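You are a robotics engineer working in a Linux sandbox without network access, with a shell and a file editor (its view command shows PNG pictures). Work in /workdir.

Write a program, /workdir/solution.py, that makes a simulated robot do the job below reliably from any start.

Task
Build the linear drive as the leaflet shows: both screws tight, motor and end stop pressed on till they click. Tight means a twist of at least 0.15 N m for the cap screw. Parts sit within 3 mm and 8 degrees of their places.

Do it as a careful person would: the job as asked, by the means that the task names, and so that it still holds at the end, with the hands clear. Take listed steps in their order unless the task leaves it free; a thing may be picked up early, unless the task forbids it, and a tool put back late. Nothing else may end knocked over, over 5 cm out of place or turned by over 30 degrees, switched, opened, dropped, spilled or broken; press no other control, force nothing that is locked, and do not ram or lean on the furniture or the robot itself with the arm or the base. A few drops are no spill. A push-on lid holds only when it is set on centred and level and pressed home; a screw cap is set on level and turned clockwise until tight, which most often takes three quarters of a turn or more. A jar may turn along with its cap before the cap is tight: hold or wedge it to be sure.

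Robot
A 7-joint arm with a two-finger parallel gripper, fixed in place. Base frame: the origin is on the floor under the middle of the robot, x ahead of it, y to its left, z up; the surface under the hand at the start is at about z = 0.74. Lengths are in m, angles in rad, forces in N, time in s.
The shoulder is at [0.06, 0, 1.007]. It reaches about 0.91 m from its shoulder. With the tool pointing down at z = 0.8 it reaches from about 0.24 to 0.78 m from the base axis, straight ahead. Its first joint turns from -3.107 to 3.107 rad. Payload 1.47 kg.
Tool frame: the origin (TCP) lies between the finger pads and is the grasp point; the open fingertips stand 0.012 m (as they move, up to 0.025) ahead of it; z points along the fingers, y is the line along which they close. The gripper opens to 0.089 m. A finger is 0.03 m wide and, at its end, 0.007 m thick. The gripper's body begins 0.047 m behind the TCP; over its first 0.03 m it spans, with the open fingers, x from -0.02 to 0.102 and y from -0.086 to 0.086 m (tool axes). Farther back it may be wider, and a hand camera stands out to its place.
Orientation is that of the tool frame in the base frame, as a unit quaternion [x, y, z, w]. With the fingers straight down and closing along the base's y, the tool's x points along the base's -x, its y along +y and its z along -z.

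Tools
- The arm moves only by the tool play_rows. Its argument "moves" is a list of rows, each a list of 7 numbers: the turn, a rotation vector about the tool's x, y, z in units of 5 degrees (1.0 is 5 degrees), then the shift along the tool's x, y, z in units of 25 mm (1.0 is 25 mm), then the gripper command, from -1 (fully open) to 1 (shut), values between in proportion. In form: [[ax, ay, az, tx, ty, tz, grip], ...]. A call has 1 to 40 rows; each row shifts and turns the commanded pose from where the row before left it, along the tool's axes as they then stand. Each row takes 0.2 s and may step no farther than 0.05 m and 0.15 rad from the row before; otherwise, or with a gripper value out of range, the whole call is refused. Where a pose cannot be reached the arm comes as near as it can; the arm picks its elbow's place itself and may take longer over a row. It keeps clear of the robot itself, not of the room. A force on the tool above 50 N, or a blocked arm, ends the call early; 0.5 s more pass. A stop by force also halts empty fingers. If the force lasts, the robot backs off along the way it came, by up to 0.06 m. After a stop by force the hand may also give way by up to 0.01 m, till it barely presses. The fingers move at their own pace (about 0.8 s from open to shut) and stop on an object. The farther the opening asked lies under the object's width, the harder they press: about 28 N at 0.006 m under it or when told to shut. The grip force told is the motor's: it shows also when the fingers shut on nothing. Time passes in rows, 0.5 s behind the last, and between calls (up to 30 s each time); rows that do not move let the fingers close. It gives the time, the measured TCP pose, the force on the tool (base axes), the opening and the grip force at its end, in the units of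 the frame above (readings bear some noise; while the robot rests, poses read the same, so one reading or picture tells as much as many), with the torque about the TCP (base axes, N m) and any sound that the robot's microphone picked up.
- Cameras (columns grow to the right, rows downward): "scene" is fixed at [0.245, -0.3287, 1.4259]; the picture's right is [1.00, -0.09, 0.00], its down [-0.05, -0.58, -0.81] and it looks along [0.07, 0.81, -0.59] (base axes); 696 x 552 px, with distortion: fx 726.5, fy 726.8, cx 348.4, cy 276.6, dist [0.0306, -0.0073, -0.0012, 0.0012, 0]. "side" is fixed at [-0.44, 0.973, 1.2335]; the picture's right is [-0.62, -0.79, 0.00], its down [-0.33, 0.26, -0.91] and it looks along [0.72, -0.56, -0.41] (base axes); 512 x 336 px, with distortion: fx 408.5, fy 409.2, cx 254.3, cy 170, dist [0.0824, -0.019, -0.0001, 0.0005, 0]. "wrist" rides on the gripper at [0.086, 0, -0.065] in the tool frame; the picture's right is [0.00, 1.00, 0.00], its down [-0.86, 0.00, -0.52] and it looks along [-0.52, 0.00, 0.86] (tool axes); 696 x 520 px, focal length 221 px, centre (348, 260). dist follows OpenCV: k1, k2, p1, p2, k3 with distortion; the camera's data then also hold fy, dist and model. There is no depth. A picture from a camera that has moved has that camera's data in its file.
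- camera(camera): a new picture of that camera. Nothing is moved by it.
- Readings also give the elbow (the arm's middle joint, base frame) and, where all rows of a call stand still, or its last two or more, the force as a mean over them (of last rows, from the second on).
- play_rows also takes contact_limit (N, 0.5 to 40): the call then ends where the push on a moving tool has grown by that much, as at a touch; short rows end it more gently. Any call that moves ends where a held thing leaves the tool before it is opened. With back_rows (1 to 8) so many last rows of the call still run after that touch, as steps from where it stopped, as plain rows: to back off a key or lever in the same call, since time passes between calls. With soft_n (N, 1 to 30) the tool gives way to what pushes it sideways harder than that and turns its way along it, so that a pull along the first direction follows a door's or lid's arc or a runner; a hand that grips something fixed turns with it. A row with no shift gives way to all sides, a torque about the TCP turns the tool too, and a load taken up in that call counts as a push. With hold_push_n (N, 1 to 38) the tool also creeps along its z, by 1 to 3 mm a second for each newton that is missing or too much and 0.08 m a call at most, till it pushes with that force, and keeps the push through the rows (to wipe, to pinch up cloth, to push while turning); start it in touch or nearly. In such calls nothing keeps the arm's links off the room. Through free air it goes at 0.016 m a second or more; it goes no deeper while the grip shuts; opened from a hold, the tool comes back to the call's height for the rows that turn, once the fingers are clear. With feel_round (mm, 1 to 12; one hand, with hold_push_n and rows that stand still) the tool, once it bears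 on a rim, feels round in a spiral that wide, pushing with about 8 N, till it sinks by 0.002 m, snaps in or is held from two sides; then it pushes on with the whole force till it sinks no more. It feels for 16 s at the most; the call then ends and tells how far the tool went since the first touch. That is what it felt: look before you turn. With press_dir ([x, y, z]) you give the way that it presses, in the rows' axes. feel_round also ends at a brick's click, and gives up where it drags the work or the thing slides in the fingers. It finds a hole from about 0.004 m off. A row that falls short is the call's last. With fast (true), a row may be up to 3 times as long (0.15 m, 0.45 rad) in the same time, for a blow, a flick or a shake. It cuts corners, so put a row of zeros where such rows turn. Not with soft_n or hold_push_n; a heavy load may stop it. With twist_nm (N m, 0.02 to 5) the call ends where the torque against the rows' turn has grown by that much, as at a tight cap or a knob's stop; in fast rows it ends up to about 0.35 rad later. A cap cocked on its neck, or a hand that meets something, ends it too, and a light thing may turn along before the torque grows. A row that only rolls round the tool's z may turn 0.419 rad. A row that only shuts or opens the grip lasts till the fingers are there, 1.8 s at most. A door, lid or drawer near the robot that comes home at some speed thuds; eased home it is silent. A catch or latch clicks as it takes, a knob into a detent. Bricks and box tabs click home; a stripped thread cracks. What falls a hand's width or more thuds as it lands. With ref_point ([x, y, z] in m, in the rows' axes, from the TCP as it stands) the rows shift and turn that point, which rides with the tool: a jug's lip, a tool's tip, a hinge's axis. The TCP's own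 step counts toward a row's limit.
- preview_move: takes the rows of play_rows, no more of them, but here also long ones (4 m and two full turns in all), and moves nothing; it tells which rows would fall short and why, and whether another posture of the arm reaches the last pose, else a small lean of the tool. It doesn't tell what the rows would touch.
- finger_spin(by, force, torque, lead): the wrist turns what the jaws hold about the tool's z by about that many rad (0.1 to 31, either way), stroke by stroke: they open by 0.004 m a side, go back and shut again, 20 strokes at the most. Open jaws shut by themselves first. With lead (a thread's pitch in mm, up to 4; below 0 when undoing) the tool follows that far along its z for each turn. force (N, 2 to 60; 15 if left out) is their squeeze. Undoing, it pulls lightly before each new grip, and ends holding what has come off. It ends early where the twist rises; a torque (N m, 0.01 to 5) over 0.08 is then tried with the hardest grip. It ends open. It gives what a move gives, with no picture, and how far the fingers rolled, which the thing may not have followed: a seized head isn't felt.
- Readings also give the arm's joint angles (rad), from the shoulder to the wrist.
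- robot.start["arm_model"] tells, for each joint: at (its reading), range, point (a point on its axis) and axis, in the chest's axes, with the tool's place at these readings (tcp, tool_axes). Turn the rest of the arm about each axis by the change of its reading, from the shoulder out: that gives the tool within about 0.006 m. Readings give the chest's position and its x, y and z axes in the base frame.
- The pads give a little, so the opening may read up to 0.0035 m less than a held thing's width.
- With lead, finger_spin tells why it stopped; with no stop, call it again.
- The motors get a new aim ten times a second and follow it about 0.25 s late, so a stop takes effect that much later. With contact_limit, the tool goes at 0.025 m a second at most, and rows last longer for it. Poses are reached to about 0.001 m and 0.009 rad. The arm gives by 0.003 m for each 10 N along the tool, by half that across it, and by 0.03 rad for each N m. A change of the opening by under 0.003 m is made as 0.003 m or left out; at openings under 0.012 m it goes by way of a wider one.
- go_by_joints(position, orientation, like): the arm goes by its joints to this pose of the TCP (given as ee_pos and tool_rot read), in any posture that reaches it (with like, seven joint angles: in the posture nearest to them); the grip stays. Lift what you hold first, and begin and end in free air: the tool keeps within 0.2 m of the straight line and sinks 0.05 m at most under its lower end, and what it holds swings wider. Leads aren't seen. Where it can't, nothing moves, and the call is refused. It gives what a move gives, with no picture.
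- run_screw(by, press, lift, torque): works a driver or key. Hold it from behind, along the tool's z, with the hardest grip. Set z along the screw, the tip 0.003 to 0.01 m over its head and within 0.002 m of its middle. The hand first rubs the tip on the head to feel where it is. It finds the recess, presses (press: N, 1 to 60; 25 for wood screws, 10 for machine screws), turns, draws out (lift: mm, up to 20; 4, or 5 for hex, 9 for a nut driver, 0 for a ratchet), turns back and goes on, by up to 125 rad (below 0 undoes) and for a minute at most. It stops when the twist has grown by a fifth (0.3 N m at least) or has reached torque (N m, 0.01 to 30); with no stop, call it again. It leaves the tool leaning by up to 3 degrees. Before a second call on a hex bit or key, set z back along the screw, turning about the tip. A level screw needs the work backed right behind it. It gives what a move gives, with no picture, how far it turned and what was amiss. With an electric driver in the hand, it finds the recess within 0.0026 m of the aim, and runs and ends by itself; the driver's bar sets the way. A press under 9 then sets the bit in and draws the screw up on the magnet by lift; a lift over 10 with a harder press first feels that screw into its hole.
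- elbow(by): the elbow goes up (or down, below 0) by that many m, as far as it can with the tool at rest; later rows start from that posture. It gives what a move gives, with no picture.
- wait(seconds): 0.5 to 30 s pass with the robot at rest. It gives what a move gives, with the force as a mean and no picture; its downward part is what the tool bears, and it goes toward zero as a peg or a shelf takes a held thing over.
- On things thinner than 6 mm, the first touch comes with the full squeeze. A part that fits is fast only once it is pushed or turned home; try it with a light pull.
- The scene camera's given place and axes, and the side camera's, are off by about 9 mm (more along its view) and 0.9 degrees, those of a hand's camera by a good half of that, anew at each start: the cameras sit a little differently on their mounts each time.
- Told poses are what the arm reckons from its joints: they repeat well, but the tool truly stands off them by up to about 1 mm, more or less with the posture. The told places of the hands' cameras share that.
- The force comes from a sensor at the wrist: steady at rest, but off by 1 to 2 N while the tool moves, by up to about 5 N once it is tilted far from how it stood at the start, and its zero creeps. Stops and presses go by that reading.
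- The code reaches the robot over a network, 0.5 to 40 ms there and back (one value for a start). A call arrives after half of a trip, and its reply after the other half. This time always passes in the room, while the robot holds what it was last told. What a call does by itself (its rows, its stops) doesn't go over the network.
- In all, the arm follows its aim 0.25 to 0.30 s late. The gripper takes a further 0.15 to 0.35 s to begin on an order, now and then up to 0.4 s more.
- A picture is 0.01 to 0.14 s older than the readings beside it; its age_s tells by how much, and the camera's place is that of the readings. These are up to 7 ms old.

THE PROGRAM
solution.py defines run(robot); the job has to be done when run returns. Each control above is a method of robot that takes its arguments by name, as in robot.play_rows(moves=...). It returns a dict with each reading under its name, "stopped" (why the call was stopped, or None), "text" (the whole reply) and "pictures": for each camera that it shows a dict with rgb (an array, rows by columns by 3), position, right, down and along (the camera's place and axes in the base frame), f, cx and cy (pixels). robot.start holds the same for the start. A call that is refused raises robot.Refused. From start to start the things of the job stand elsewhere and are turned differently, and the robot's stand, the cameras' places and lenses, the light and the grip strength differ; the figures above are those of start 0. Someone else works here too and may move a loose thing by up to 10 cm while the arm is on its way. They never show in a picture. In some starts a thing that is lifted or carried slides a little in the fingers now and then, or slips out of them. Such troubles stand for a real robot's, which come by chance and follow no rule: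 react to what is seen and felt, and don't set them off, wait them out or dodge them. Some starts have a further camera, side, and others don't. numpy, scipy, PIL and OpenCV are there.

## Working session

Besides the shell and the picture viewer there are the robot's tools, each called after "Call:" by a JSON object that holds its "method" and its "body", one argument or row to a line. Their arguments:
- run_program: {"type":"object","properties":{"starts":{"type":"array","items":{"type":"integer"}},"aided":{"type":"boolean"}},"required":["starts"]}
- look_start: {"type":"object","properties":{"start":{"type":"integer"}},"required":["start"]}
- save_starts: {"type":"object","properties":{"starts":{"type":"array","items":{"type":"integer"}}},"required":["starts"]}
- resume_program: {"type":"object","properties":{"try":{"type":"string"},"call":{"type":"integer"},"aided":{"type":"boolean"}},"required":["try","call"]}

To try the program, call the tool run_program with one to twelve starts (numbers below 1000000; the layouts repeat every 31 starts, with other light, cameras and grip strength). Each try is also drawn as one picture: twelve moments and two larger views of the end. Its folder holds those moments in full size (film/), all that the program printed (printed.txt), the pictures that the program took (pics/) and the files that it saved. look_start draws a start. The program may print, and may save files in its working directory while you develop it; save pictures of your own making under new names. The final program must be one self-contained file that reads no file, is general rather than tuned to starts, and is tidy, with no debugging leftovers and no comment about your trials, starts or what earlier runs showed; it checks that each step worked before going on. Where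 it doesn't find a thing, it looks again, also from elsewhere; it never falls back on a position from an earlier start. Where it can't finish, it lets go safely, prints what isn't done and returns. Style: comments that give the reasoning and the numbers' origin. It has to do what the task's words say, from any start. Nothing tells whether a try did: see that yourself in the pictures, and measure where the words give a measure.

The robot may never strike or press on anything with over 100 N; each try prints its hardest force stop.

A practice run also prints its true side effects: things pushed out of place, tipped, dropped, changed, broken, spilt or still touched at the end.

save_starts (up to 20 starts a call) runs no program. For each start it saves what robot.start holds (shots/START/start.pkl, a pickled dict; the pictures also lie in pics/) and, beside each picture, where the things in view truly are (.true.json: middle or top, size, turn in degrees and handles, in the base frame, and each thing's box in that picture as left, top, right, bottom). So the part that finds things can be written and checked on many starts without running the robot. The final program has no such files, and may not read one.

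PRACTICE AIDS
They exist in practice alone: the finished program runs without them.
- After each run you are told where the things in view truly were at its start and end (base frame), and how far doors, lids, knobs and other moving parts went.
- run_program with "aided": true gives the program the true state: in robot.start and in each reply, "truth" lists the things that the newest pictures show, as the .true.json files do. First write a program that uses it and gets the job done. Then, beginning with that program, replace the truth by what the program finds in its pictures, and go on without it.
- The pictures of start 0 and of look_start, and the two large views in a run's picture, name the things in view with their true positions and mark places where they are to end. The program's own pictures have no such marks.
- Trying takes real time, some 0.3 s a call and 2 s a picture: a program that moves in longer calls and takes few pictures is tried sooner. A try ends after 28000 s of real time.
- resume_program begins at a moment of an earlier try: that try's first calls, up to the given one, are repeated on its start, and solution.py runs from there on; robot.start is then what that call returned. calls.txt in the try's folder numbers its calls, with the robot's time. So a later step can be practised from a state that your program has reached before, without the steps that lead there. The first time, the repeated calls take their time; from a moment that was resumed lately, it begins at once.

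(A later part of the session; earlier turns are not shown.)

```bash
cd /workdir && cat src/e_bench.py
```

```text
# ---------------------------------------------------------------- ways to hold a part

YAWS = np.arange(0, 360, 15)
PAD = 15.5                          # half the width of a finger pad, mm
SLACK = 10 * MM                     # how much wider than a part the fingers stand while they come and go
# Tool poses in a part's frame that hold it across that width, and how much each is disliked.
Grips = collections.namedtuple("Grips", "width tools dislike")
# One of them with the fingers' opening, the number of the place to go to, and the joint angles at both ends.
Way = collections.namedtuple("Way", "cost width opening tool place take put")


def grips(width, height, leans, yaws=YAWS, x=0.0, ahead=None, bite=4.0, dislike=0.0):
    """Grips on an upright part (mm, degrees), for all these yaws and leans; the first lean is the best liked.

    The pads' lowest corner stands height over the part's foot, and ahead mm from the upright line through x; unless
    told, so far that this line enters the pads bite mm higher up.
    """
    yaw, lean = grid(yaws, leans).T * DEG
    side = np.where(lean > 0, -1, 1)
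    ahead = np.minimum(PAD, bite / np.tan(abs(lean) + 1e-6)) if ahead is None else ahead
    turned = tool_pose((0, 0, 0), yaw, lean)
    corner = turned[:, :3, 0] * PAD * side[:, None] + turned[:, :3, 2] * fingertip(width * MM) / MM
    tools = shifted(turned, ([x, 0, height] + (side * ahead)[:, None] * heading(yaw) - corner) * MM)
    return Grips(width * MM, tools, dislike + 0.6 * abs(lean - lean[0]))


class Pinch:
    """Where a part can be held, however it lies: across that width, on a line at x from height low to high (mm).

    The pads stay between the heights of window, which keeps them off wider parts of it.
    """

    def __init__(self, width, low, high, window=(-np.inf, np.inf), yaws=YAWS, x=0.0):
        self.width, self.window, self.yaws = width * MM, np.array(window) * MM, yaws
        self.line = np.linspace((x, 0, low), (x, 0, high), int(high - low) + 1) * MM

    def grips(self, thing, goal):
        """For each turn of the hand that suits the thing now and at its goal: the grip with the longest contact,
        and for tight spots those at either edge of the pads."""
        now = thing.pose
        tip, half = fingertip(self.width), (self.width + SLACK) / 2 + 7 * MM
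        corners = grid([-PAD * MM, PAD * MM], [-half, half], [tip - 0.03, tip])
        spots = grid(np.arange(-24, 25) * MM, [0], tip + np.arange(-24, 9) * MM)     # of the line's middle
        tools, dislikes = [], []
        for turned in tool_pose((0, 0, 0), *grid(self.yaws, np.arange(-180, 180, 15)).T * DEG):
            tilts = np.pi - tilt_of(np.array([now, goal]) @ turned)
            if tilts.max() > 62 * DEG or abs((now @ turned)[2, 1]) > 0.45:
                continue
            tries = shifted(turned, self.line.mean(0) - spots @ turned[:3, :3].T)
            line, pads = apply(inv(tries), self.line), apply(tries, corners)
            contact = ((abs(line[..., 0]) < (PAD - 2) * MM) & (abs(line[..., 2] - tip + 0.017) < 0.016)).sum(1)
            free = (pads[..., 2].min(1) > self.window[0]) & (pads[..., 2].max(1) < self.window[1])
            for where in (now, goal):
                free &= apply(where, pads)[..., 2].min(1) > TABLE + MM
            worth = np.where(free & (contact >= 4), contact - 100 * norm(spots - [0, 0, tip - 0.012], axis=1), -np.inf)
            for pull in (0, -2, 2):
                best = np.argmax(worth + pull * spots[:, 0] / MM)
                if np.isfinite(worth[best]) and self.unhindered(thing, tries[best], goal):
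                    tools.append(tries[best])
                    dislikes.append(0.3 * (tilts ** 2).sum() + abs((now @ turned)[2, 1]) + 4 / contact[best] + abs(pull))
        return Grips(self.width, np.reshape(tools, (-1, 4, 4)), np.array(dislikes))

    def unhindered(self, thing, tool, goal):
        """Whether the hand gets past the part itself as it comes down on it, closes, and leaves it at its goal."""
        points = thing.shape.skin(thing.shape.width / 12)
        passing = [points - up * height for up in (thing.pose[2, :3], goal[2, :3]) for height in (0.01, 0.025, 0.045)]
        return all(distance([Thing("hand", tool, hand_shape(round(opening / MM)))], spots, MM).min() > 0
                   for opening, spots in ((self.width + 3 * MM, points), (self.width + SLACK, np.vstack(passing))))


# ---------------------------------------------------------------- getting about, looking and gripping

@functools.cache
def hand_points(opening):
    """Points on the hand, and the berth each needs: none at the fingertips, 5 mm from the knuckles on."""
    points = np.vstack([hand_shape(opening).skin(0.01), hand_shape(opening).rims[0]])
    return points, np.interp(points[:, 2], [-0.03, 0.01], [5 * MM, 0])


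class Bench:
    """What stands where, and how the hand gets about among it."""

    def __init__(self, robot):
        self.robot, self.arm = robot, Arm(robot)
        self.told_mount = self.mount = inv(self.arm.pose) @ camera_pose(robot.start["pictures"]["wrist"])
        self.things = [Thing("robot", pose([*self.arm.pivots[0][:2], TABLE]))]
        self.things[0].fixed = True
        self.floor = 0.95                           # till the bench has been seen: over the spindle's top
        self.top = None                             # the bench top's outline
        self.held = self.hold = self.likeness = None        # the thing in the hand, its pose there, and its look
        self.opening = OPEN                         # how far the fingers open to let go of it
        self.strayed = []                           # things that are not where they were believed to be

    def others(self, *these):
        return [thing for thing in self.things if thing not in these]

    @staticmethod
    def expect(stopped):
        if stopped:
            raise Trouble("the hand met something")

    # -- room for the hand

    def outline(self, opening=None):
        """Points on the hand and the berth each needs: empty at that opening, or as it is now, with what it holds."""
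        points, berth = hand_points(round((opening or self.arm.width) / MM))
        if self.held and not opening:
            load = apply(self.hold, self.held.shape.skin(self.held.shape.size / 12))
            points, berth = np.vstack([points, load]), np.r_[berth, np.zeros(len(load))]
        return points, berth

    def clearance(self, tools, joints, opening=None, skip=()):
        """For a stack of tool poses, the room at the fingertips and the room round all else; below 0 it collides."""
        points, berth = self.outline(opening)
        things, points = self.others(*skip), apply(tools, points)
        room = distance(things, points.reshape(-1, 3), 0.025).reshape(len(tools), -1) - berth
        height = points[..., 2] - self.floor - berth
        room = np.minimum(room, np.where((berth > 0) | (opening is None), height, np.where(height > 0, 1, -1)))
        # The wrist and forearm, as balls of 6 cm radius from the flange to the elbow.
        pivots = self.arm.chain(joints)[1]
        balls = np.concatenate([apply(tools, [[0, 0, -0.2], [0, 0, -0.24]]),
                                np.linspace(pivots[:, 5], pivots[:, 3], 6, axis=1)], 1)
        links = np.minimum(distance([t for t in things if t.name != "robot"], balls.reshape(-1, 3), 0.1),
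                           balls[..., 2].ravel() - TABLE + 0.01).reshape(len(tools), -1).min(1) - 0.06
        return room[:, berth == 0].min(1), np.minimum(room[:, berth > 0].min(1), links)

    def rate(self, tools, opening, rise, skip=()):
        """What it costs to come down to each of these poses from rise above, and the joint angles there."""
        flat = tools.reshape(-1, 4, 4)
        _, first, back = np.unique(flat.round(4) + 0.0, axis=0, return_index=True, return_inverse=True)
        joints, cost = self.arm.solve(flat[first])
        heights = np.linspace(0, rise, int(rise / 0.03) + 2)
        for height in heights:
            alive = np.flatnonzero(np.isfinite(cost))
            for some in np.array_split(alive, len(alive) // 40 + 1) if len(alive) else ():
                raised = shifted(flat[first[some]], UP * height)
                angles, strain = self.arm.solve(raised, joints[some])
                room = np.array(self.clearance(raised, angles, opening, skip))
                crowding = (np.clip(1 - room / 0.012, 0, 1) ** 2).sum(0)
                sight = apply(raised, np.linspace(self.mount[:3, 3], (0.025, 0, 0), 12)).reshape(-1, 3)
                blind = (distance(self.others(*skip), sight, 0.01) < 6 * MM).reshape(len(some), -1).any(1)
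                cost[some] += np.where(room.min(0) > 0, (strain + crowding + blind) / len(heights), np.inf)
        back = back.reshape(tools.shape[:-2])
        return cost[back], joints[back]

    def lowest(self, tools):
        """How high the lowest point of the hand and its load is."""
        return apply(tools, self.outline()[0])[..., 2].min(-1)

    def routes(self, target):
        """Ways to a pose as chains of poses, the best first: up, across to a spot by the target, up, and over it.

        A load is kept low for as much of the way as can be, so that it comes to no harm if it slips.
        """
        arm, found = self.arm, []
        now, then = self.lowest(arm.pose), self.lowest(target)
        inward = -heading(arm.bearing(target[:3, 3]))
        asides = [np.zeros(3), 0.05 * inward, 0.12 * inward]
        if self.held:
            asides += [*0.08 * heading(YAWS[::2] * DEG), *0.14 * heading(YAWS[::2] * DEG)]
        for level in self.floor + np.array([0.025, 0.045, 0.07, 0.095, 0.125, 0.16, 0.21, 0.26]):
            for drawn in (0, 0.08):
                up = shifted(arm.pose, UP * max(level - now, 0) - drawn * heading(arm.bearing(arm.pose[:3, 3])))
                over = shifted(target, UP * max(level - then, 0))
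                for aside in asides:
                    via = shifted(target if aside.any() else over, aside + UP * (level - then) * aside.any())
                    chain = np.array([arm.pose, up, via, shifted(over, aside), over, target])
                    heights = chain[:, 2, 3] + np.repeat([now - arm.pose[2, 3], then - target[2, 3]], [2, 4])
                    risk = (heights[1:] + heights[:-1]) / 2 - TABLE + 0.03 if self.held else 1
                    found.append(((norm(np.diff(chain[:, :3, 3], axis=0), axis=1) * risk).sum() * (1 + 5 * drawn), chain))
        return [chain for _, chain in sorted(found, key=lambda pair: pair[0])]

    def hops(self, chain, joints):
        """Joint angles that take the hand across from the second pose of a chain to its third, and the room left."""
        arm = self.arm
        ends, cost = arm.solve(chain[1:], np.array([arm.joints] + [joints] * 4))
        if not np.isfinite(cost[1:]).all() or norm(arm.chain(ends[:1])[0][0] - chain[1]) > 2 * MM:
            return None, -1
        # The joints give the hand's turn on the way; its place follows an arc round the shoulder.
        count = int(abs((ends[1] - ends[0]) * [2, 1, 1, 1, 1, 1, 0.7]).max() / 0.8) + 1
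        seeds = np.linspace(ends[0], ends[1], count + 1)
        tools, places = arm.chain(seeds)[0], chain[1:3, :3, 3]
        bearing, reach, low = np.linspace(*np.c_[np.unwrap(arm.bearing(places)), norm(
            (places - arm.pivots[0])[:, :2], axis=1), self.lowest(chain[1:3])], count + 1).T
        tools[:, :2, 3] = (arm.pivots[0] + reach[:, None] * heading(bearing))[:, :2]
        stops, cost = arm.solve(shifted(tools, np.outer(low - self.lowest(tools), UP)), seeds)
        stops = np.where(np.isfinite(cost)[:, None] & (abs(stops - seeds).max(1, keepdims=True) < 0.7), stops, seeds)
        stops[[0, -1]] = ends[:2]
        swing = np.linspace(stops[:-1], stops[1:], 9, axis=1).reshape(-1, 7)
        room = np.min(self.clearance(arm.chain(swing)[0], swing))
        # The straight legs may be as tight as the places where the way begins and ends.
        for start, end, angles in ((chain[0], chain[1], ends[0]), (chain[5], chain[4], ends[4]),
                                   (chain[4], chain[3], ends[3]), (chain[3], chain[2], ends[2])):
            if room > 4 * MM and norm(end - start) > MM:
                leg = shifted(start, np.linspace(0, (end - start)[:3, 3], 10))
                tight = np.min(self.clearance(leg, np.tile(angles, (10, 1))), 0)
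                room = room if tight.min() > min(tight[0], 6 * MM) - 2 * MM else min(room, tight.min())
        return stops[1:], room

    def travel(self, target, joints):
        """Go to a pose and a posture like these joint angles, on the first route that leaves 12 mm of room."""
        arm, best = self.arm, (4 * MM, None, None)
        for chain in self.routes(target):
            stops, room = self.hops(chain, joints)
            best = max(best, (room, chain, stops), key=lambda route: route[0])
            if room > 0.012:
                break
        _, chain, stops = best
        if chain is None:
            raise Trouble("there is no free way for the hand")
        self.expect(arm.reach(chain[1]))
        for angles in stops:
            try:
                self.expect(arm.jump(angles))
            except self.robot.Refused:              # rows may still follow the same path
                for stop in arm.chain(np.linspace(arm.joints, angles, 5)[1:])[0]:
                    self.expect(arm.line(stop))
        arm.play([np.zeros(6)])
        for stop in chain[3:]:
            self.expect(arm.reach(stop))
        if norm(arm.pose - target) > 0.05 or norm((arm.pose - target)[:3, 3]) > 6 * MM:
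            raise Trouble("the arm has fallen short")

    # -- looking

    def shoot(self, picture=None):
        picture = picture or self.robot.camera(camera="wrist")["pictures"]["wrist"]
        # The camera's axes are told with one more digit than the tool's turn.
        tool = self.arm.pose = pose(self.arm.pose[:3, 3], turn_of(camera_pose(picture) @ inv(self.told_mount)))
        shot = Shot(picture, tool, self.mount, [Thing("hand", tool, hand_shape(round(self.arm.width / MM)))])
        for thing in self.others(*self.strayed):    # bare bench where a thing stood: someone has moved it
            if not thing.fixed and norm(thing.middle - shot.camera[:3, 3]) < 0.4:
                spots = apply(thing.pose, thing.shape.skin(thing.shape.width / 8, -MM))
                if (shot.look_up(spots) == 0).mean() > 0.6:
                    self.strayed.append(thing)
        return shot

    def lose(self, thing, why):
        if thing not in self.strayed:
            self.strayed.append(thing)
        raise Trouble(why)

    def views(self, point, reach, count, leans=(5, 30, -15), seen=(), skip=()):
        """Shots of a point from reach away, from directions that differ; the point lies clear of the fingers."""
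        yaw, lean = grid(YAWS, leans).T * DEG
        tools = tool_pose((0, 0, 0), yaw, lean)
        tools = shifted(tools, point - apply(tools, apply(self.mount, [[0, -0.2 * reach, reach]]))[:, 0])
        eyes = (tools @ self.mount)[:, :3, 3]
        sight = np.linspace(point, eyes, 24, axis=1)[:, 4:].reshape(-1, 3)
        cost, joints = self.rate(tools, self.arm.width + 0.02, 0.02)
        cost += 2 * (distance(self.others(*skip), sight, 0.01) < 5 * MM).reshape(len(tools), -1).any(1)
        shots = []
        while len(shots) < count and np.isfinite(cost).any():
            alike = sum(np.exp(-(norm(eyes - s.camera[:3, 3], axis=1) / (0.7 * reach)) ** 2) for s in [*seen, *shots])
            best = np.argmin(cost + 0.08 * abs(joints - self.arm.joints).max(1) + 1.5 * alike)
            cost[best] = np.inf
            with contextlib.suppress(Trouble):
                self.travel(tools[best], joints[best])
                shots.append(self.shoot())
        return shots

    # -- gripping

    def pick(self, thing, way):
        """Take a thing that way and lift it clear. It is measured anew on the way down."""
        arm, others = self.arm, self.others(thing)
        arm.grip(way.opening)
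        self.travel(shifted(thing.pose @ way.tool, UP * 0.05), way.take)
        seen = Thing(thing.name, thing.pose)
        share = settle(seen, [self.shoot()], others, 5 * MM)
        if self.strayed:
            raise Trouble(f"the {self.strayed[0].name} has been moved")
        if share > 0.45:
            thing.pose = seen.pose
        elif not thing.checked:
            self.lose(thing, f"the {thing.name} is not where it was")
        target, thing.checked = thing.pose @ way.tool, False
        self.expect(arm.home_in(shifted(target, UP * 0.045)))
        arm.line(target, 5 * MM, contact_limit=4)
        if arm.pose[2, 3] - target[2, 3] > 2 * MM:
            arm.rise(0.05)
            self.lose(thing, f"the fingers met something on their way to the {thing.name}")
        arm.grip(0)
        if not -4.5 * MM < arm.width - way.width < 3 * MM:      # the pads give by up to 3.5 mm
            arm.grip(way.opening)
            arm.rise(0.05)
            self.lose(thing, f"the fingers did not close on the {thing.name}")
        # The fingers have drawn the thing to their middle; the picture tells what is left of that.
        self.things.remove(thing)
        shot, hold = self.shoot(), inv(arm.pose) @ thing.pose
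        thing.pose = arm.pose @ shifted(hold, [0, -(hold @ way.tool)[1, 3], 0])
        across = pose(thing.middle, turn_of(arm.pose @ pose(turn=(0, 0, np.pi / 2))))
        fit(thing, [shot], others, free=(1, 0, 0, 0, 0, 0), pivot=across)
        self.held, self.hold, self.likeness = thing, inv(arm.pose) @ thing.pose, Likeness(shot, thing, others)
        self.opening, arm.laden = way.opening, arm.width
        points = apply(thing.pose, thing.shape.skin(thing.shape.width / 8))
        lift = next((h for h in np.arange(0.02, 0.2, 0.01) if distance(others, points + UP * h, 0.01).min() > 6 * MM), 0)
        self.expect(arm.rise(lift, 0.01))

    def check_hold(self):
        """Take a shot, and follow the held thing if it has slid."""
        shot = self.shoot()
        self.hold = self.likeness.follow(self.hold, shot)
        return shot

    def let_go(self):
        thing, self.held, self.arm.laden = self.held, None, 0.0
        thing.pose = self.arm.pose @ self.hold
        self.things.append(thing)
        self.arm.grip(self.opening)
        return thing
```

```bash
cd /workdir && cat src/f_work.py
```

```text
# ---------------------------------------------------------------- fetching parts, and mending mishaps

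# Where parts can be held to move them out of a tight spot or to set them upright again.
PINCHES = {
    "black bearing": [Pinch(35, 0, 11)],
    "gear": [Pinch(33.8, 12, 23, (12.5, np.inf)), Pinch(74, 0, 12)],
    "pinion": [Pinch(19.6, 12, 24, (12.5, np.inf)), Pinch(39, 0, 12)],
    "spindle": [Pinch(16, 74, 86, (62, np.inf)), Pinch(16, 110, 150, (62, np.inf))],    # its weight acts at 80
    "cover": [Pinch(51.4, 5, 15, (5.5, np.inf), x=SPINDLE_AXIS), Pinch(44.6, 5, 11, (5.5, np.inf), x=PINION_AXIS)],
    "screw": [Pinch(13, 13, 21)],
    "key": [Pinch(18, 89, 107, yaws=(0, 180)), Pinch(72.6, 92, 104, yaws=(90, 270)), Pinch(6.8, 55, 80, (45, 88))],
    "orange bearing": [Pinch(42, 0, 12)],
    "ring": [Pinch(46, 0, 10)],
    "half nut": [Pinch(30, 0, 24, yaws=(0, 180), x=1.5), Pinch(14.9, 0, 24, yaws=(90, 270), x=7.5)],
    "carriage": [Pinch(40, 0, 33), Pinch(40, 22, 33, (21.7, np.inf)), Pinch(55, 13, 21, yaws=(0, 180))],
    "motor": [Pinch(37.2, 32, 60, (25, np.inf))],
    "end stop": [Pinch(26, 0, 18)],
}
# Parts that would topple on the bench go into a socket: its stand, x, floor and depth in mm.
SOCKETS = {"spindle": ("spindle stand", 0, 5, 42), "key": ("key stand", 0, 4, 40), "motor": ("spindle stand", 70, 7.5, 16)}
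SQUAT = ("black bearing", "orange bearing", "ring", "gear", "pinion", "end stop")      # these drop flat from 30 degrees
# A round of pictures: the camera's place in the housing's frame, yaw from the arm's bearing, lean.
ROUND = [(-0.3, -0.15, 70, 15), (-0.3, 0.08, 0, 25), (-0.1, 0.1, 20, 25), (-0.1, -0.12, 110, 0), (0, -0.02, 0, 25),
         (0.1, -0.12, -110, 0), (0.1, 0.1, -20, 25), (0.3, 0.08, 0, 25), (0.3, -0.15, -70, 15), (0, -0.17, 0, 30)]
# What is tried when a part catches: two rings of offsets, and turns to either side.
NUDGES = [np.zeros(3)] + [r * MM * heading(a) for r, n in ((0.9, 5), (1.8, 7)) for a in np.arange(n) * 4 * np.pi / n + r]
TWISTS = [0, 1, -1, 2, -2, 3, -3, 4, -4, 5, 0.5, -0.5, 1.5]


class Seat:
    """Where a part may go: places in the frame of a base thing, and how it gets in, in mm, degrees and N.

    It comes down from rise over them, meets its mate at entry, and goes on with at most that push till it is short
    of them. A part with teeth or flats is turned in steps of twist if it catches. A threaded one passes the spindle.
    """

    def __init__(self, base, places, entry, rise=0, short=0, push=5, twist=0, threaded=False, play=4.5):
        self.base, self.places, self.push, self.twist, self.threaded = base, places, push, twist * DEG, threaded
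        self.play = play * MM                                   # how far off a seated part may seem to be
        self.entry, self.rise, self.short = entry * MM, max(rise, entry + 12) * MM, short * MM
        self.slack = max(2.7 * MM, self.entry / 4.5)            # how well feel tells the height of a seated part

    @property
    def goals(self):
        return self.base.pose @ self.places

    def holds(self, thing):
        """Whether a thing sits here."""
        off = inv(self.goals) @ thing.pose
        turned = abs(yaw_of(off)).min() if thing.shape.period > 1 else 0
        return (norm(off[0, :2, 3]) < self.play and abs(off[0, 2, 3]) < self.slack
                and max(tilt_of(off[0]), turned) < self.play / 0.04)


class Work(Bench):
    """Finds parts, takes them to their seats, and puts right what goes wrong on the way."""

    def __init__(self, robot):
        super().__init__(robot)
        self.housing = self.guide = None            # the guide is what the assembly's place is read from
        self.built = []
        self.hints = []                             # poses that the thing in the hand may drop into
        self.failed = []                            # tool poses of grips that led to nothing
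        self.moving = []                            # parts that were moved out of the way for the present one

    def the(self, name):
        return next(thing for thing in self.things if thing.name == name)

    def add(self, thing, fixed=False):
        thing.fixed = fixed
        self.things.append(thing)
        return thing

    def persist(self, attempt, count=12):
        """Call attempt till it gives something, each time with an empty hand and all things where they are known."""
        reason, self.failed = "nothing helped", []
        for _ in range(count):
            try:
                if self.arm.laden:
                    self.put_aside()
                elif self.held:                     # it has slipped, and the fingers may have shut on the spindle
                    self.strayed.insert(0, self.let_go())
                while self.strayed:
                    self.look_again(self.strayed[0])
                if result := attempt():
                    return result
            except Trouble as trouble:
                print(f"Trying again: {trouble}.")
                reason = trouble
        raise Stuck(reason)

    # -- finding parts

    def high_view(self, place, turn, lean):
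        """A shot from high over a place, or as near to it as the arm reaches; none if it can't."""
        bearing = self.arm.bearing(place)
        tool = tool_pose((0, 0, 1.0), bearing + turn * DEG, lean * DEG)
        places = place - np.outer(np.arange(12) * 0.02, heading(bearing))
        tools = shifted(tool, (places - apply(tool, self.mount[:3, 3])) * [1, 1, 0])
        cost, joints = self.rate(tools, self.arm.width + MM, 0)
        best = np.argmax(np.isfinite(cost))
        with contextlib.suppress(Trouble):
            if np.isfinite(cost[best]):
                self.travel(tools[best], joints[best])
                return [self.shoot()]
        return []

    def look_round(self, aside=0.0):
        """Shots of the whole bench, from its nearer end on; aside shifts them all toward the robot and outward."""
        ends = [apply(self.housing.pose, (x, y, 0)) for x, y, *_ in (ROUND[0], ROUND[-2])]
        order = ROUND[::1 if np.argmin(norm(ends - self.arm.pose[:3, 3], axis=1)) == 0 else -1]
        return [shot for x, y, turn, lean in order
                for shot in self.high_view(apply(self.housing.pose, (x * (1 + 5 * aside), y - aside, 0)), turn, lean)]

    def look_closely(self, guess):
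        """The thing at about the place of this guess, however it lies; none if near shots don't show it there."""
        size = guess.shape.size
        self.add(guess, True)                       # to keep the hand off it
        shots = self.views(guess.middle, max(0.16, 1.25 * size), 3, (-20, 0, 20), skip=[guess])
        self.things.remove(guess)
        if shots:
            search = Search(guess.name, shots, self.things, guess.middle, max(0.015, size / 3), self.top)
            score, found = search.closely(guess.pose)
            found.checked = True
            self.socket(found)
            return found if score > SURE - (0.25 if guess.name == "spindle" else 0.05) else None    # a thread blurs

    def socket(self, thing):
        """If a thing's top is over its socket, it leans there about its foot, which pictures hardly show."""
        for seat in self.resting_places(thing) if thing.name in SOCKETS else ():
            foot, length = seat.goals[0, :3, 3], UP * thing.shape.high[2]
            axis = apply(thing.pose, length) - foot
            if norm(axis - length) < 0.015:
                thing.pose = pose(foot, np.cross(UP, unit(axis))) @ upright((0, 0, 0), yaw_of(thing.pose))

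    def seek(self, name, shots, centre, radius, tilts=(0, 90, 180)):
        """The thing in these shots, if they show it. All but sure matches on the bare bench get a closer look."""
        matches = Search(name, shots, self.things, centre, radius, self.top).roughly(stances(name, tilts))
        matches.sort(key=lambda match: 0.2 * (norm((match[1].middle - centre)[:2]) / radius) ** 2 - match[0])
        for score, guess in matches[:3]:
            if score > SURE and guess.upright and guess.bottom < TABLE + MM and 180 not in tilts:
                settle(guess, shots, self.things, 2 * MM, spin=guess.shape.size < 0.1)
                return guess
            if score > 0.6 and (found := self.look_closely(guess)):
                return found

    def look_again(self, thing):
        """Find a thing that has been moved or has fallen: where it may have dropped in, near by, then all round."""
        arm, last, name = self.arm, np.r_[thing.middle[:2], TABLE + 0.02], thing.name
        self.strayed.remove(thing)
        self.things.remove(thing)
        arm.rise(max(TABLE + thing.shape.size + 0.04 - arm.pose[2, 3], 0.03), 0.01, contact_limit=10)
        hints = [hint for hint in self.hints if norm((apply(hint, thing.shape.middle) - last)[:2]) < 0.03]
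        reach = 0.22 + 0.6 * thing.shape.size
        below = [Search(name, [], self.things, last, 0).rested(np.eye(4), last[None] + by)[0]
                 for by in (0, *0.035 * heading(np.arange(4) * np.pi / 2))]
        tries = [*[functools.partial(self.look_closely, Thing(name, hint)) for hint in hints],
                 lambda: self.seek(name, self.views(last, reach, 2, (25, 5)), last, 0.2),
                 lambda: self.look_closely(Thing(name, below[0])),      # white on metal, say, shows only by its edges
                 lambda: self.seek(name, self.look_round(), last, 0.6),
                 *[functools.partial(self.look_closely, Thing(name, where)) for where in below[1:]],
                 lambda: self.seek(name, self.look_round(0.06), last, 0.9)]
        found = next(filter(None, (look() for look in tries)), None)
        if not found:
            raise Stuck(f"the {name} is nowhere to be seen")
        thing.pose, thing.checked, self.hints = found.pose, True, []
        self.things.append(thing)

    def align(self, shots):
        """The housing has a millimetre of play in its nest: follow it, and with it all that is built in."""
        seen = Thing(self.guide.name, self.guide.pose)
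        others = self.others(self.guide) + ([Thing(self.held.name, self.arm.pose @ self.hold)] if self.held else [])
        share, count = fit(seen, shots, others, 1.5 * MM)
        change = seen.pose @ inv(self.guide.pose)
        if share > 0.5 and count > 100 and norm(seen.middle - self.guide.middle) < 2.5 * MM:
            for thing in self.built:
                thing.pose = change @ thing.pose

    # -- planning

    def plan(self, thing, choices, seat, then=0.0):
        """The cheapest way to take a thing to a seat with one of these Grips, or None; then adds to each place's cost."""
        best, goals = None, shifted(seat.goals, UP * seat.short)
        for (slack, dislike), grip in itertools.product([(SLACK, 0), (SLACK / 2, 1.5)], choices):
            if len(grip.tools) and not (best and best.cost < 2 + dislike):
                tools, opening = thing.pose @ grip.tools, grip.width + slack
                take, take_joints = self.rate(tools, opening, 0.05, [thing])
                take += dislike + grip.dislike + sum(norm(tools - failed, axis=(1, 2)) < 0.6 for failed in self.failed)
                ways = [way for way in np.argsort(take)[:40] if np.isfinite(take[way])]
                if ways:
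                    put, put_joints = self.rate(goals[:, None] @ grip.tools[ways], opening, seat.rise, [thing])
                    cost = put + take[ways] + np.c_[then] + 0.08 * abs(put_joints - take_joints[ways]).max(2)
                    place, i = np.unravel_index(np.argmin(cost), cost.shape)
                    if cost[place, i] < (best.cost if best else np.inf):
                        best = Way(cost[place, i], grip.width, opening, grip.tools[ways[i]], place,
                                   take_joints[ways[i]], put_joints[place, i])
        return best

    def resting_places(self, thing, tilt=0.0):
        """Seats to leave a thing at, so tilted: its socket, or else spots with room round them, well within reach."""
        if thing.name in SOCKETS and not tilt:
            stand, x, floor, depth = SOCKETS[thing.name]
            yaws = np.array([0, 180]) if thing.name == "key" else YAWS
            return [Seat(self.the(stand), upright(np.array([x, 0, floor]) * MM, yaws * DEG), depth, play=10)]
        spots = apply(self.housing.pose, grid(np.arange(-0.44, 0.45, 0.02), np.arange(-0.24, 0.17, 0.02), [0]))
        reach = norm((spots - self.arm.pivots[0])[:, :2], axis=1)
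        room = distance(self.others(thing), spots + UP * 3 * MM, 0.2) - thing.shape.size / 2
        worth = (np.minimum(room, 0.07) - 0.3 * abs(reach - 0.5) - 0.03 * norm(spots - thing.middle, axis=1)
                 + np.minimum(inside(self.top, spots), 0.12))
        chosen = []
        for i in np.argsort(-worth):
            if room[i] > 0.015 and len(chosen) < 6 and all(norm(spots[i] - other) > 0.06 for other in chosen):
                chosen.append(spots[i])
        axis = unit(np.cross(thing.pose[:3, 2], UP) + 1e-3 * thing.pose[:3, 1])     # its high side stays high
        stance = Thing(thing.name, pose(turn=axis * (tilt_of(thing.pose) - tilt)) @ pose(turn=turn_of(thing.pose)))
        places = upright((0, 0, 0), YAWS * DEG) @ shifted(stance.pose, -np.r_[stance.middle[:2], stance.bottom])
        return [Seat(Thing("nest", pose(spot)), places, 20) for spot in chosen]

    def shift(self, thing, wanted=()):
        """Set a thing down elsewhere, upright or nearer to that, and so that one of the wanted Grips can take it."""
        tilt = tilt_of(thing.pose)
        if thing.shape.period < 1 and tilt > 6 * DEG:           # of a round thing, call the high side x
            thing.pose = thing.pose @ upright((0, 0, 0), np.arctan2(thing.pose[2, 1], thing.pose[2, 0]))
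        leans = {0.0: True, 30 * DEG: thing.name in SQUAT and tilt > 45 * DEG, 90 * DEG: tilt > 115 * DEG}
        leans.setdefault(min(tilt, 100 * DEG), tilt > 6 * DEG)  # at least into the open, as it lies
        for lean in filter(leans.get, leans):
            seats = self.resting_places(thing, lean)
            choices = [pinch.grips(thing, seats[0].goals[0]) for pinch in PINCHES[thing.name]] if seats else []
            for seat in seats:
                then = np.min([(self.rate(seat.goals[:, None] @ grip.tools, grip.width + SLACK, 0.05, [thing])[0]
                                + grip.dislike).min(1) for grip in wanted], 0) if wanted and not lean else 0.0
                if way := self.plan(thing, choices, seat, then):
                    self.fetch(thing, way, seat)
                    self.place(way, seat)
                    if tilt > 6 * DEG:              # it may have toppled or rolled
                        self.strayed.append(thing)
                    return
        self.clear_way(thing, [Grips(grip.width, thing.pose @ grip.tools, 0) for grip in choices], 0.05)

    def clear_way(self, thing, choices, rise):
        """Move a loose part aside that keeps the hand from all of these poses; they are Grips in the base frame."""
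        loose = [t for t in self.others(thing) if not t.fixed and t.name not in ("key", "spindle")]
        for width, tools, _ in choices:
            cost = self.rate(tools, width + SLACK, rise, [thing, *loose])[0] if len(tools) else [np.inf]
            for other in loose if np.isfinite(cost).any() else ():
                rest = [t for t in loose if t is not other]
                if np.isinf(self.rate(tools[[np.argmin(cost)]], width + SLACK, rise, [thing, *rest])[0][0]):
                    if other not in self.moving:
                        self.moving.append(other)
                        return self.shift(other)
        self.lose(thing, f"the hand has no room for the {thing.name}")

    # -- moving parts

    def fetch(self, thing, way, seat):
        self.failed.append(thing.pose @ way.tool)
        self.hints = [thing.pose]
        self.pick(thing, way)
        self.hints.append(seat.goals[way.place])

    def place(self, way, seat, finish=None):
        """Take the held part to a seat and leave it there; gives the shots taken as the hand withdraws."""
        arm = self.arm
        self.travel(shifted(seat.goals[way.place] @ inv(self.hold), UP * seat.rise), way.put)
        shot = self.check_hold()
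        if seat.base is self.housing:
            self.align([shot])
        self.insert(seat, way.place)
        if finish:
            finish()
        self.let_go()
        shots = [self.shoot()]
        arm.rise(max(seat.rise, 0.04) + 0.01, 5 * MM, contact_limit=8)
        return shots + [self.shoot()]

    def put_aside(self):
        """Set the held part down as it is held."""
        for seat in self.resting_places(self.held):
            cost, joints = self.rate(seat.goals @ inv(self.hold), self.opening, seat.rise)
            if np.isfinite(cost).any():
                best = np.argmin(cost + 0.08 * abs(joints - self.arm.joints).max(1))
                self.hints, thing = [seat.goals[best]], self.held
                self.place(Way(0, 0, 0, None, best, None, joints[best]), seat)
                self.strayed.append(thing)
                return
        raise Stuck(f"there is no room to set the {self.held.name} down")

    def insert(self, seat, place):
        """Lower the held part into a seat by feel. If it catches, it is lifted off and tried a little differently."""
        arm, goal, spindle = self.arm, seat.goals[place], self.the("spindle").pose if seat.threaded else np.eye(4)

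        def tool(height):
            # Till the upper bearing is in, the spindle leans about its foot.
            lean = spindle[:3, 2] * [1, 1, 0] * (goal[2, 3] + height - spindle[2, 3]) * (height > slow)
            turned = goal @ upright((0, 0, 0), TWISTS[twist] * seat.twist)
            return shifted(turned, UP * height + NUDGES[nudge] + lean) @ inv(self.hold)

        def height_now():
            return (arm.pose @ self.hold)[2, 3] - goal[2, 3]

        slow, end, nudge, twist = seat.entry + 4 * MM, seat.short - (1.5 * MM if seat.short else seat.slack), 0, 0
        while max(nudge, twist) < len(NUDGES):
            self.expect(arm.home_in(tool(height_now()), self.hold[:3, 3], contact_limit=12))
            if height_now() < slow + 2 * MM or not (arm.line(tool(slow), 5 * MM, contact_limit=4)
                                                    or arm.home_in(tool(slow), self.hold[:3, 3], contact_limit=6)):
                arm.rise(end - height_now(), 2 * MM, contact_limit=seat.push)
            if height_now() >= seat.short + seat.slack:
                self.check_hold()
            if height_now() < seat.short + seat.slack:
                return
            if seat.twist and height_now() < seat.entry - 6 * MM:       # it is in its bore, but the flats don't meet
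                twist += 1
            else:
                nudge += 1
                twist = nudge % 5 * (seat.entry < 0.02)
            self.expect(arm.rise(3 * MM))
        raise Trouble(f"the {self.held.name} won't go home")

    def inspect(self, thing, seat, shots):
        """Whether these shots show a part in its seat; if they don't, it is looked for."""
        self.align(shots)
        seen = Thing(thing.name, thing.pose)
        share, _ = fit(seen, shots, self.others(thing), 2 * MM, free=(1, 1, 1, 0, 0, thing.shape.period > 0))
        if share > 0.45 and seat.holds(seen) and thing not in self.strayed:
            return True
        self.strayed = [thing, *(other for other in self.strayed if other is not thing)]
        self.hints = [thing.pose]
        self.look_again(thing)
        return seat.holds(thing)

    def install(self, name, seat, choices, midway=None, finish=None):
        """Fetch a part with one of these Grips and leave it in a seat; midway and finish are done while it is held."""
        def attempt():
            loose = [t for t in self.things if t.name == name and not t.fixed]
            for thing in loose if not (midway or finish) else ():
                if seat.holds(thing):               # it has slipped right into place
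                    return thing
            ways = [self.plan(t, choices, seat) if tilt_of(t.pose) < 6 * DEG else None for t in loose]
            thing, way = min(zip(loose, ways), key=lambda pair: pair[1].cost if pair[1] else 99 + tilt_of(pair[0].pose))
            if not way:
                return self.prepare(thing, choices, seat)
            self.fetch(thing, way, seat)
            if midway:
                midway()
            shots = self.place(way, seat, finish)
            thing.pose = shifted(thing.pose, UP * (seat.goals[0, 2, 3] - thing.pose[2, 3]))
            return self.inspect(thing, seat, shots) and thing

        self.moving = []
        thing = self.persist(attempt)
        thing.pose, thing.fixed = seat.goals[np.argmin(abs(yaw_of(inv(seat.goals) @ thing.pose)))], True
        self.built += [thing] * (seat.base is self.housing)
        return thing

    def prepare(self, thing, choices, seat):
        """No grip suits both where a part is and its seat: make room at the seat, or move the part."""
        goals, wanted = shifted(seat.goals, UP * seat.short), []
        for grip in choices:
            cost = self.rate(goals[:, None] @ grip.tools, grip.width + SLACK, seat.rise, [thing])[0].min(0) + grip.dislike
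            if len(best := [way for way in np.argsort(cost)[:6] if np.isfinite(cost[way])]):
                wanted.append(Grips(grip.width, grip.tools[best], cost[best]))
        if wanted:
            self.shift(thing, wanted)
        else:
            self.clear_way(thing, [Grips(g.width, (goals[:, None] @ g.tools).reshape(-1, 4, 4), 0) for g in choices],
                           seat.rise)
```

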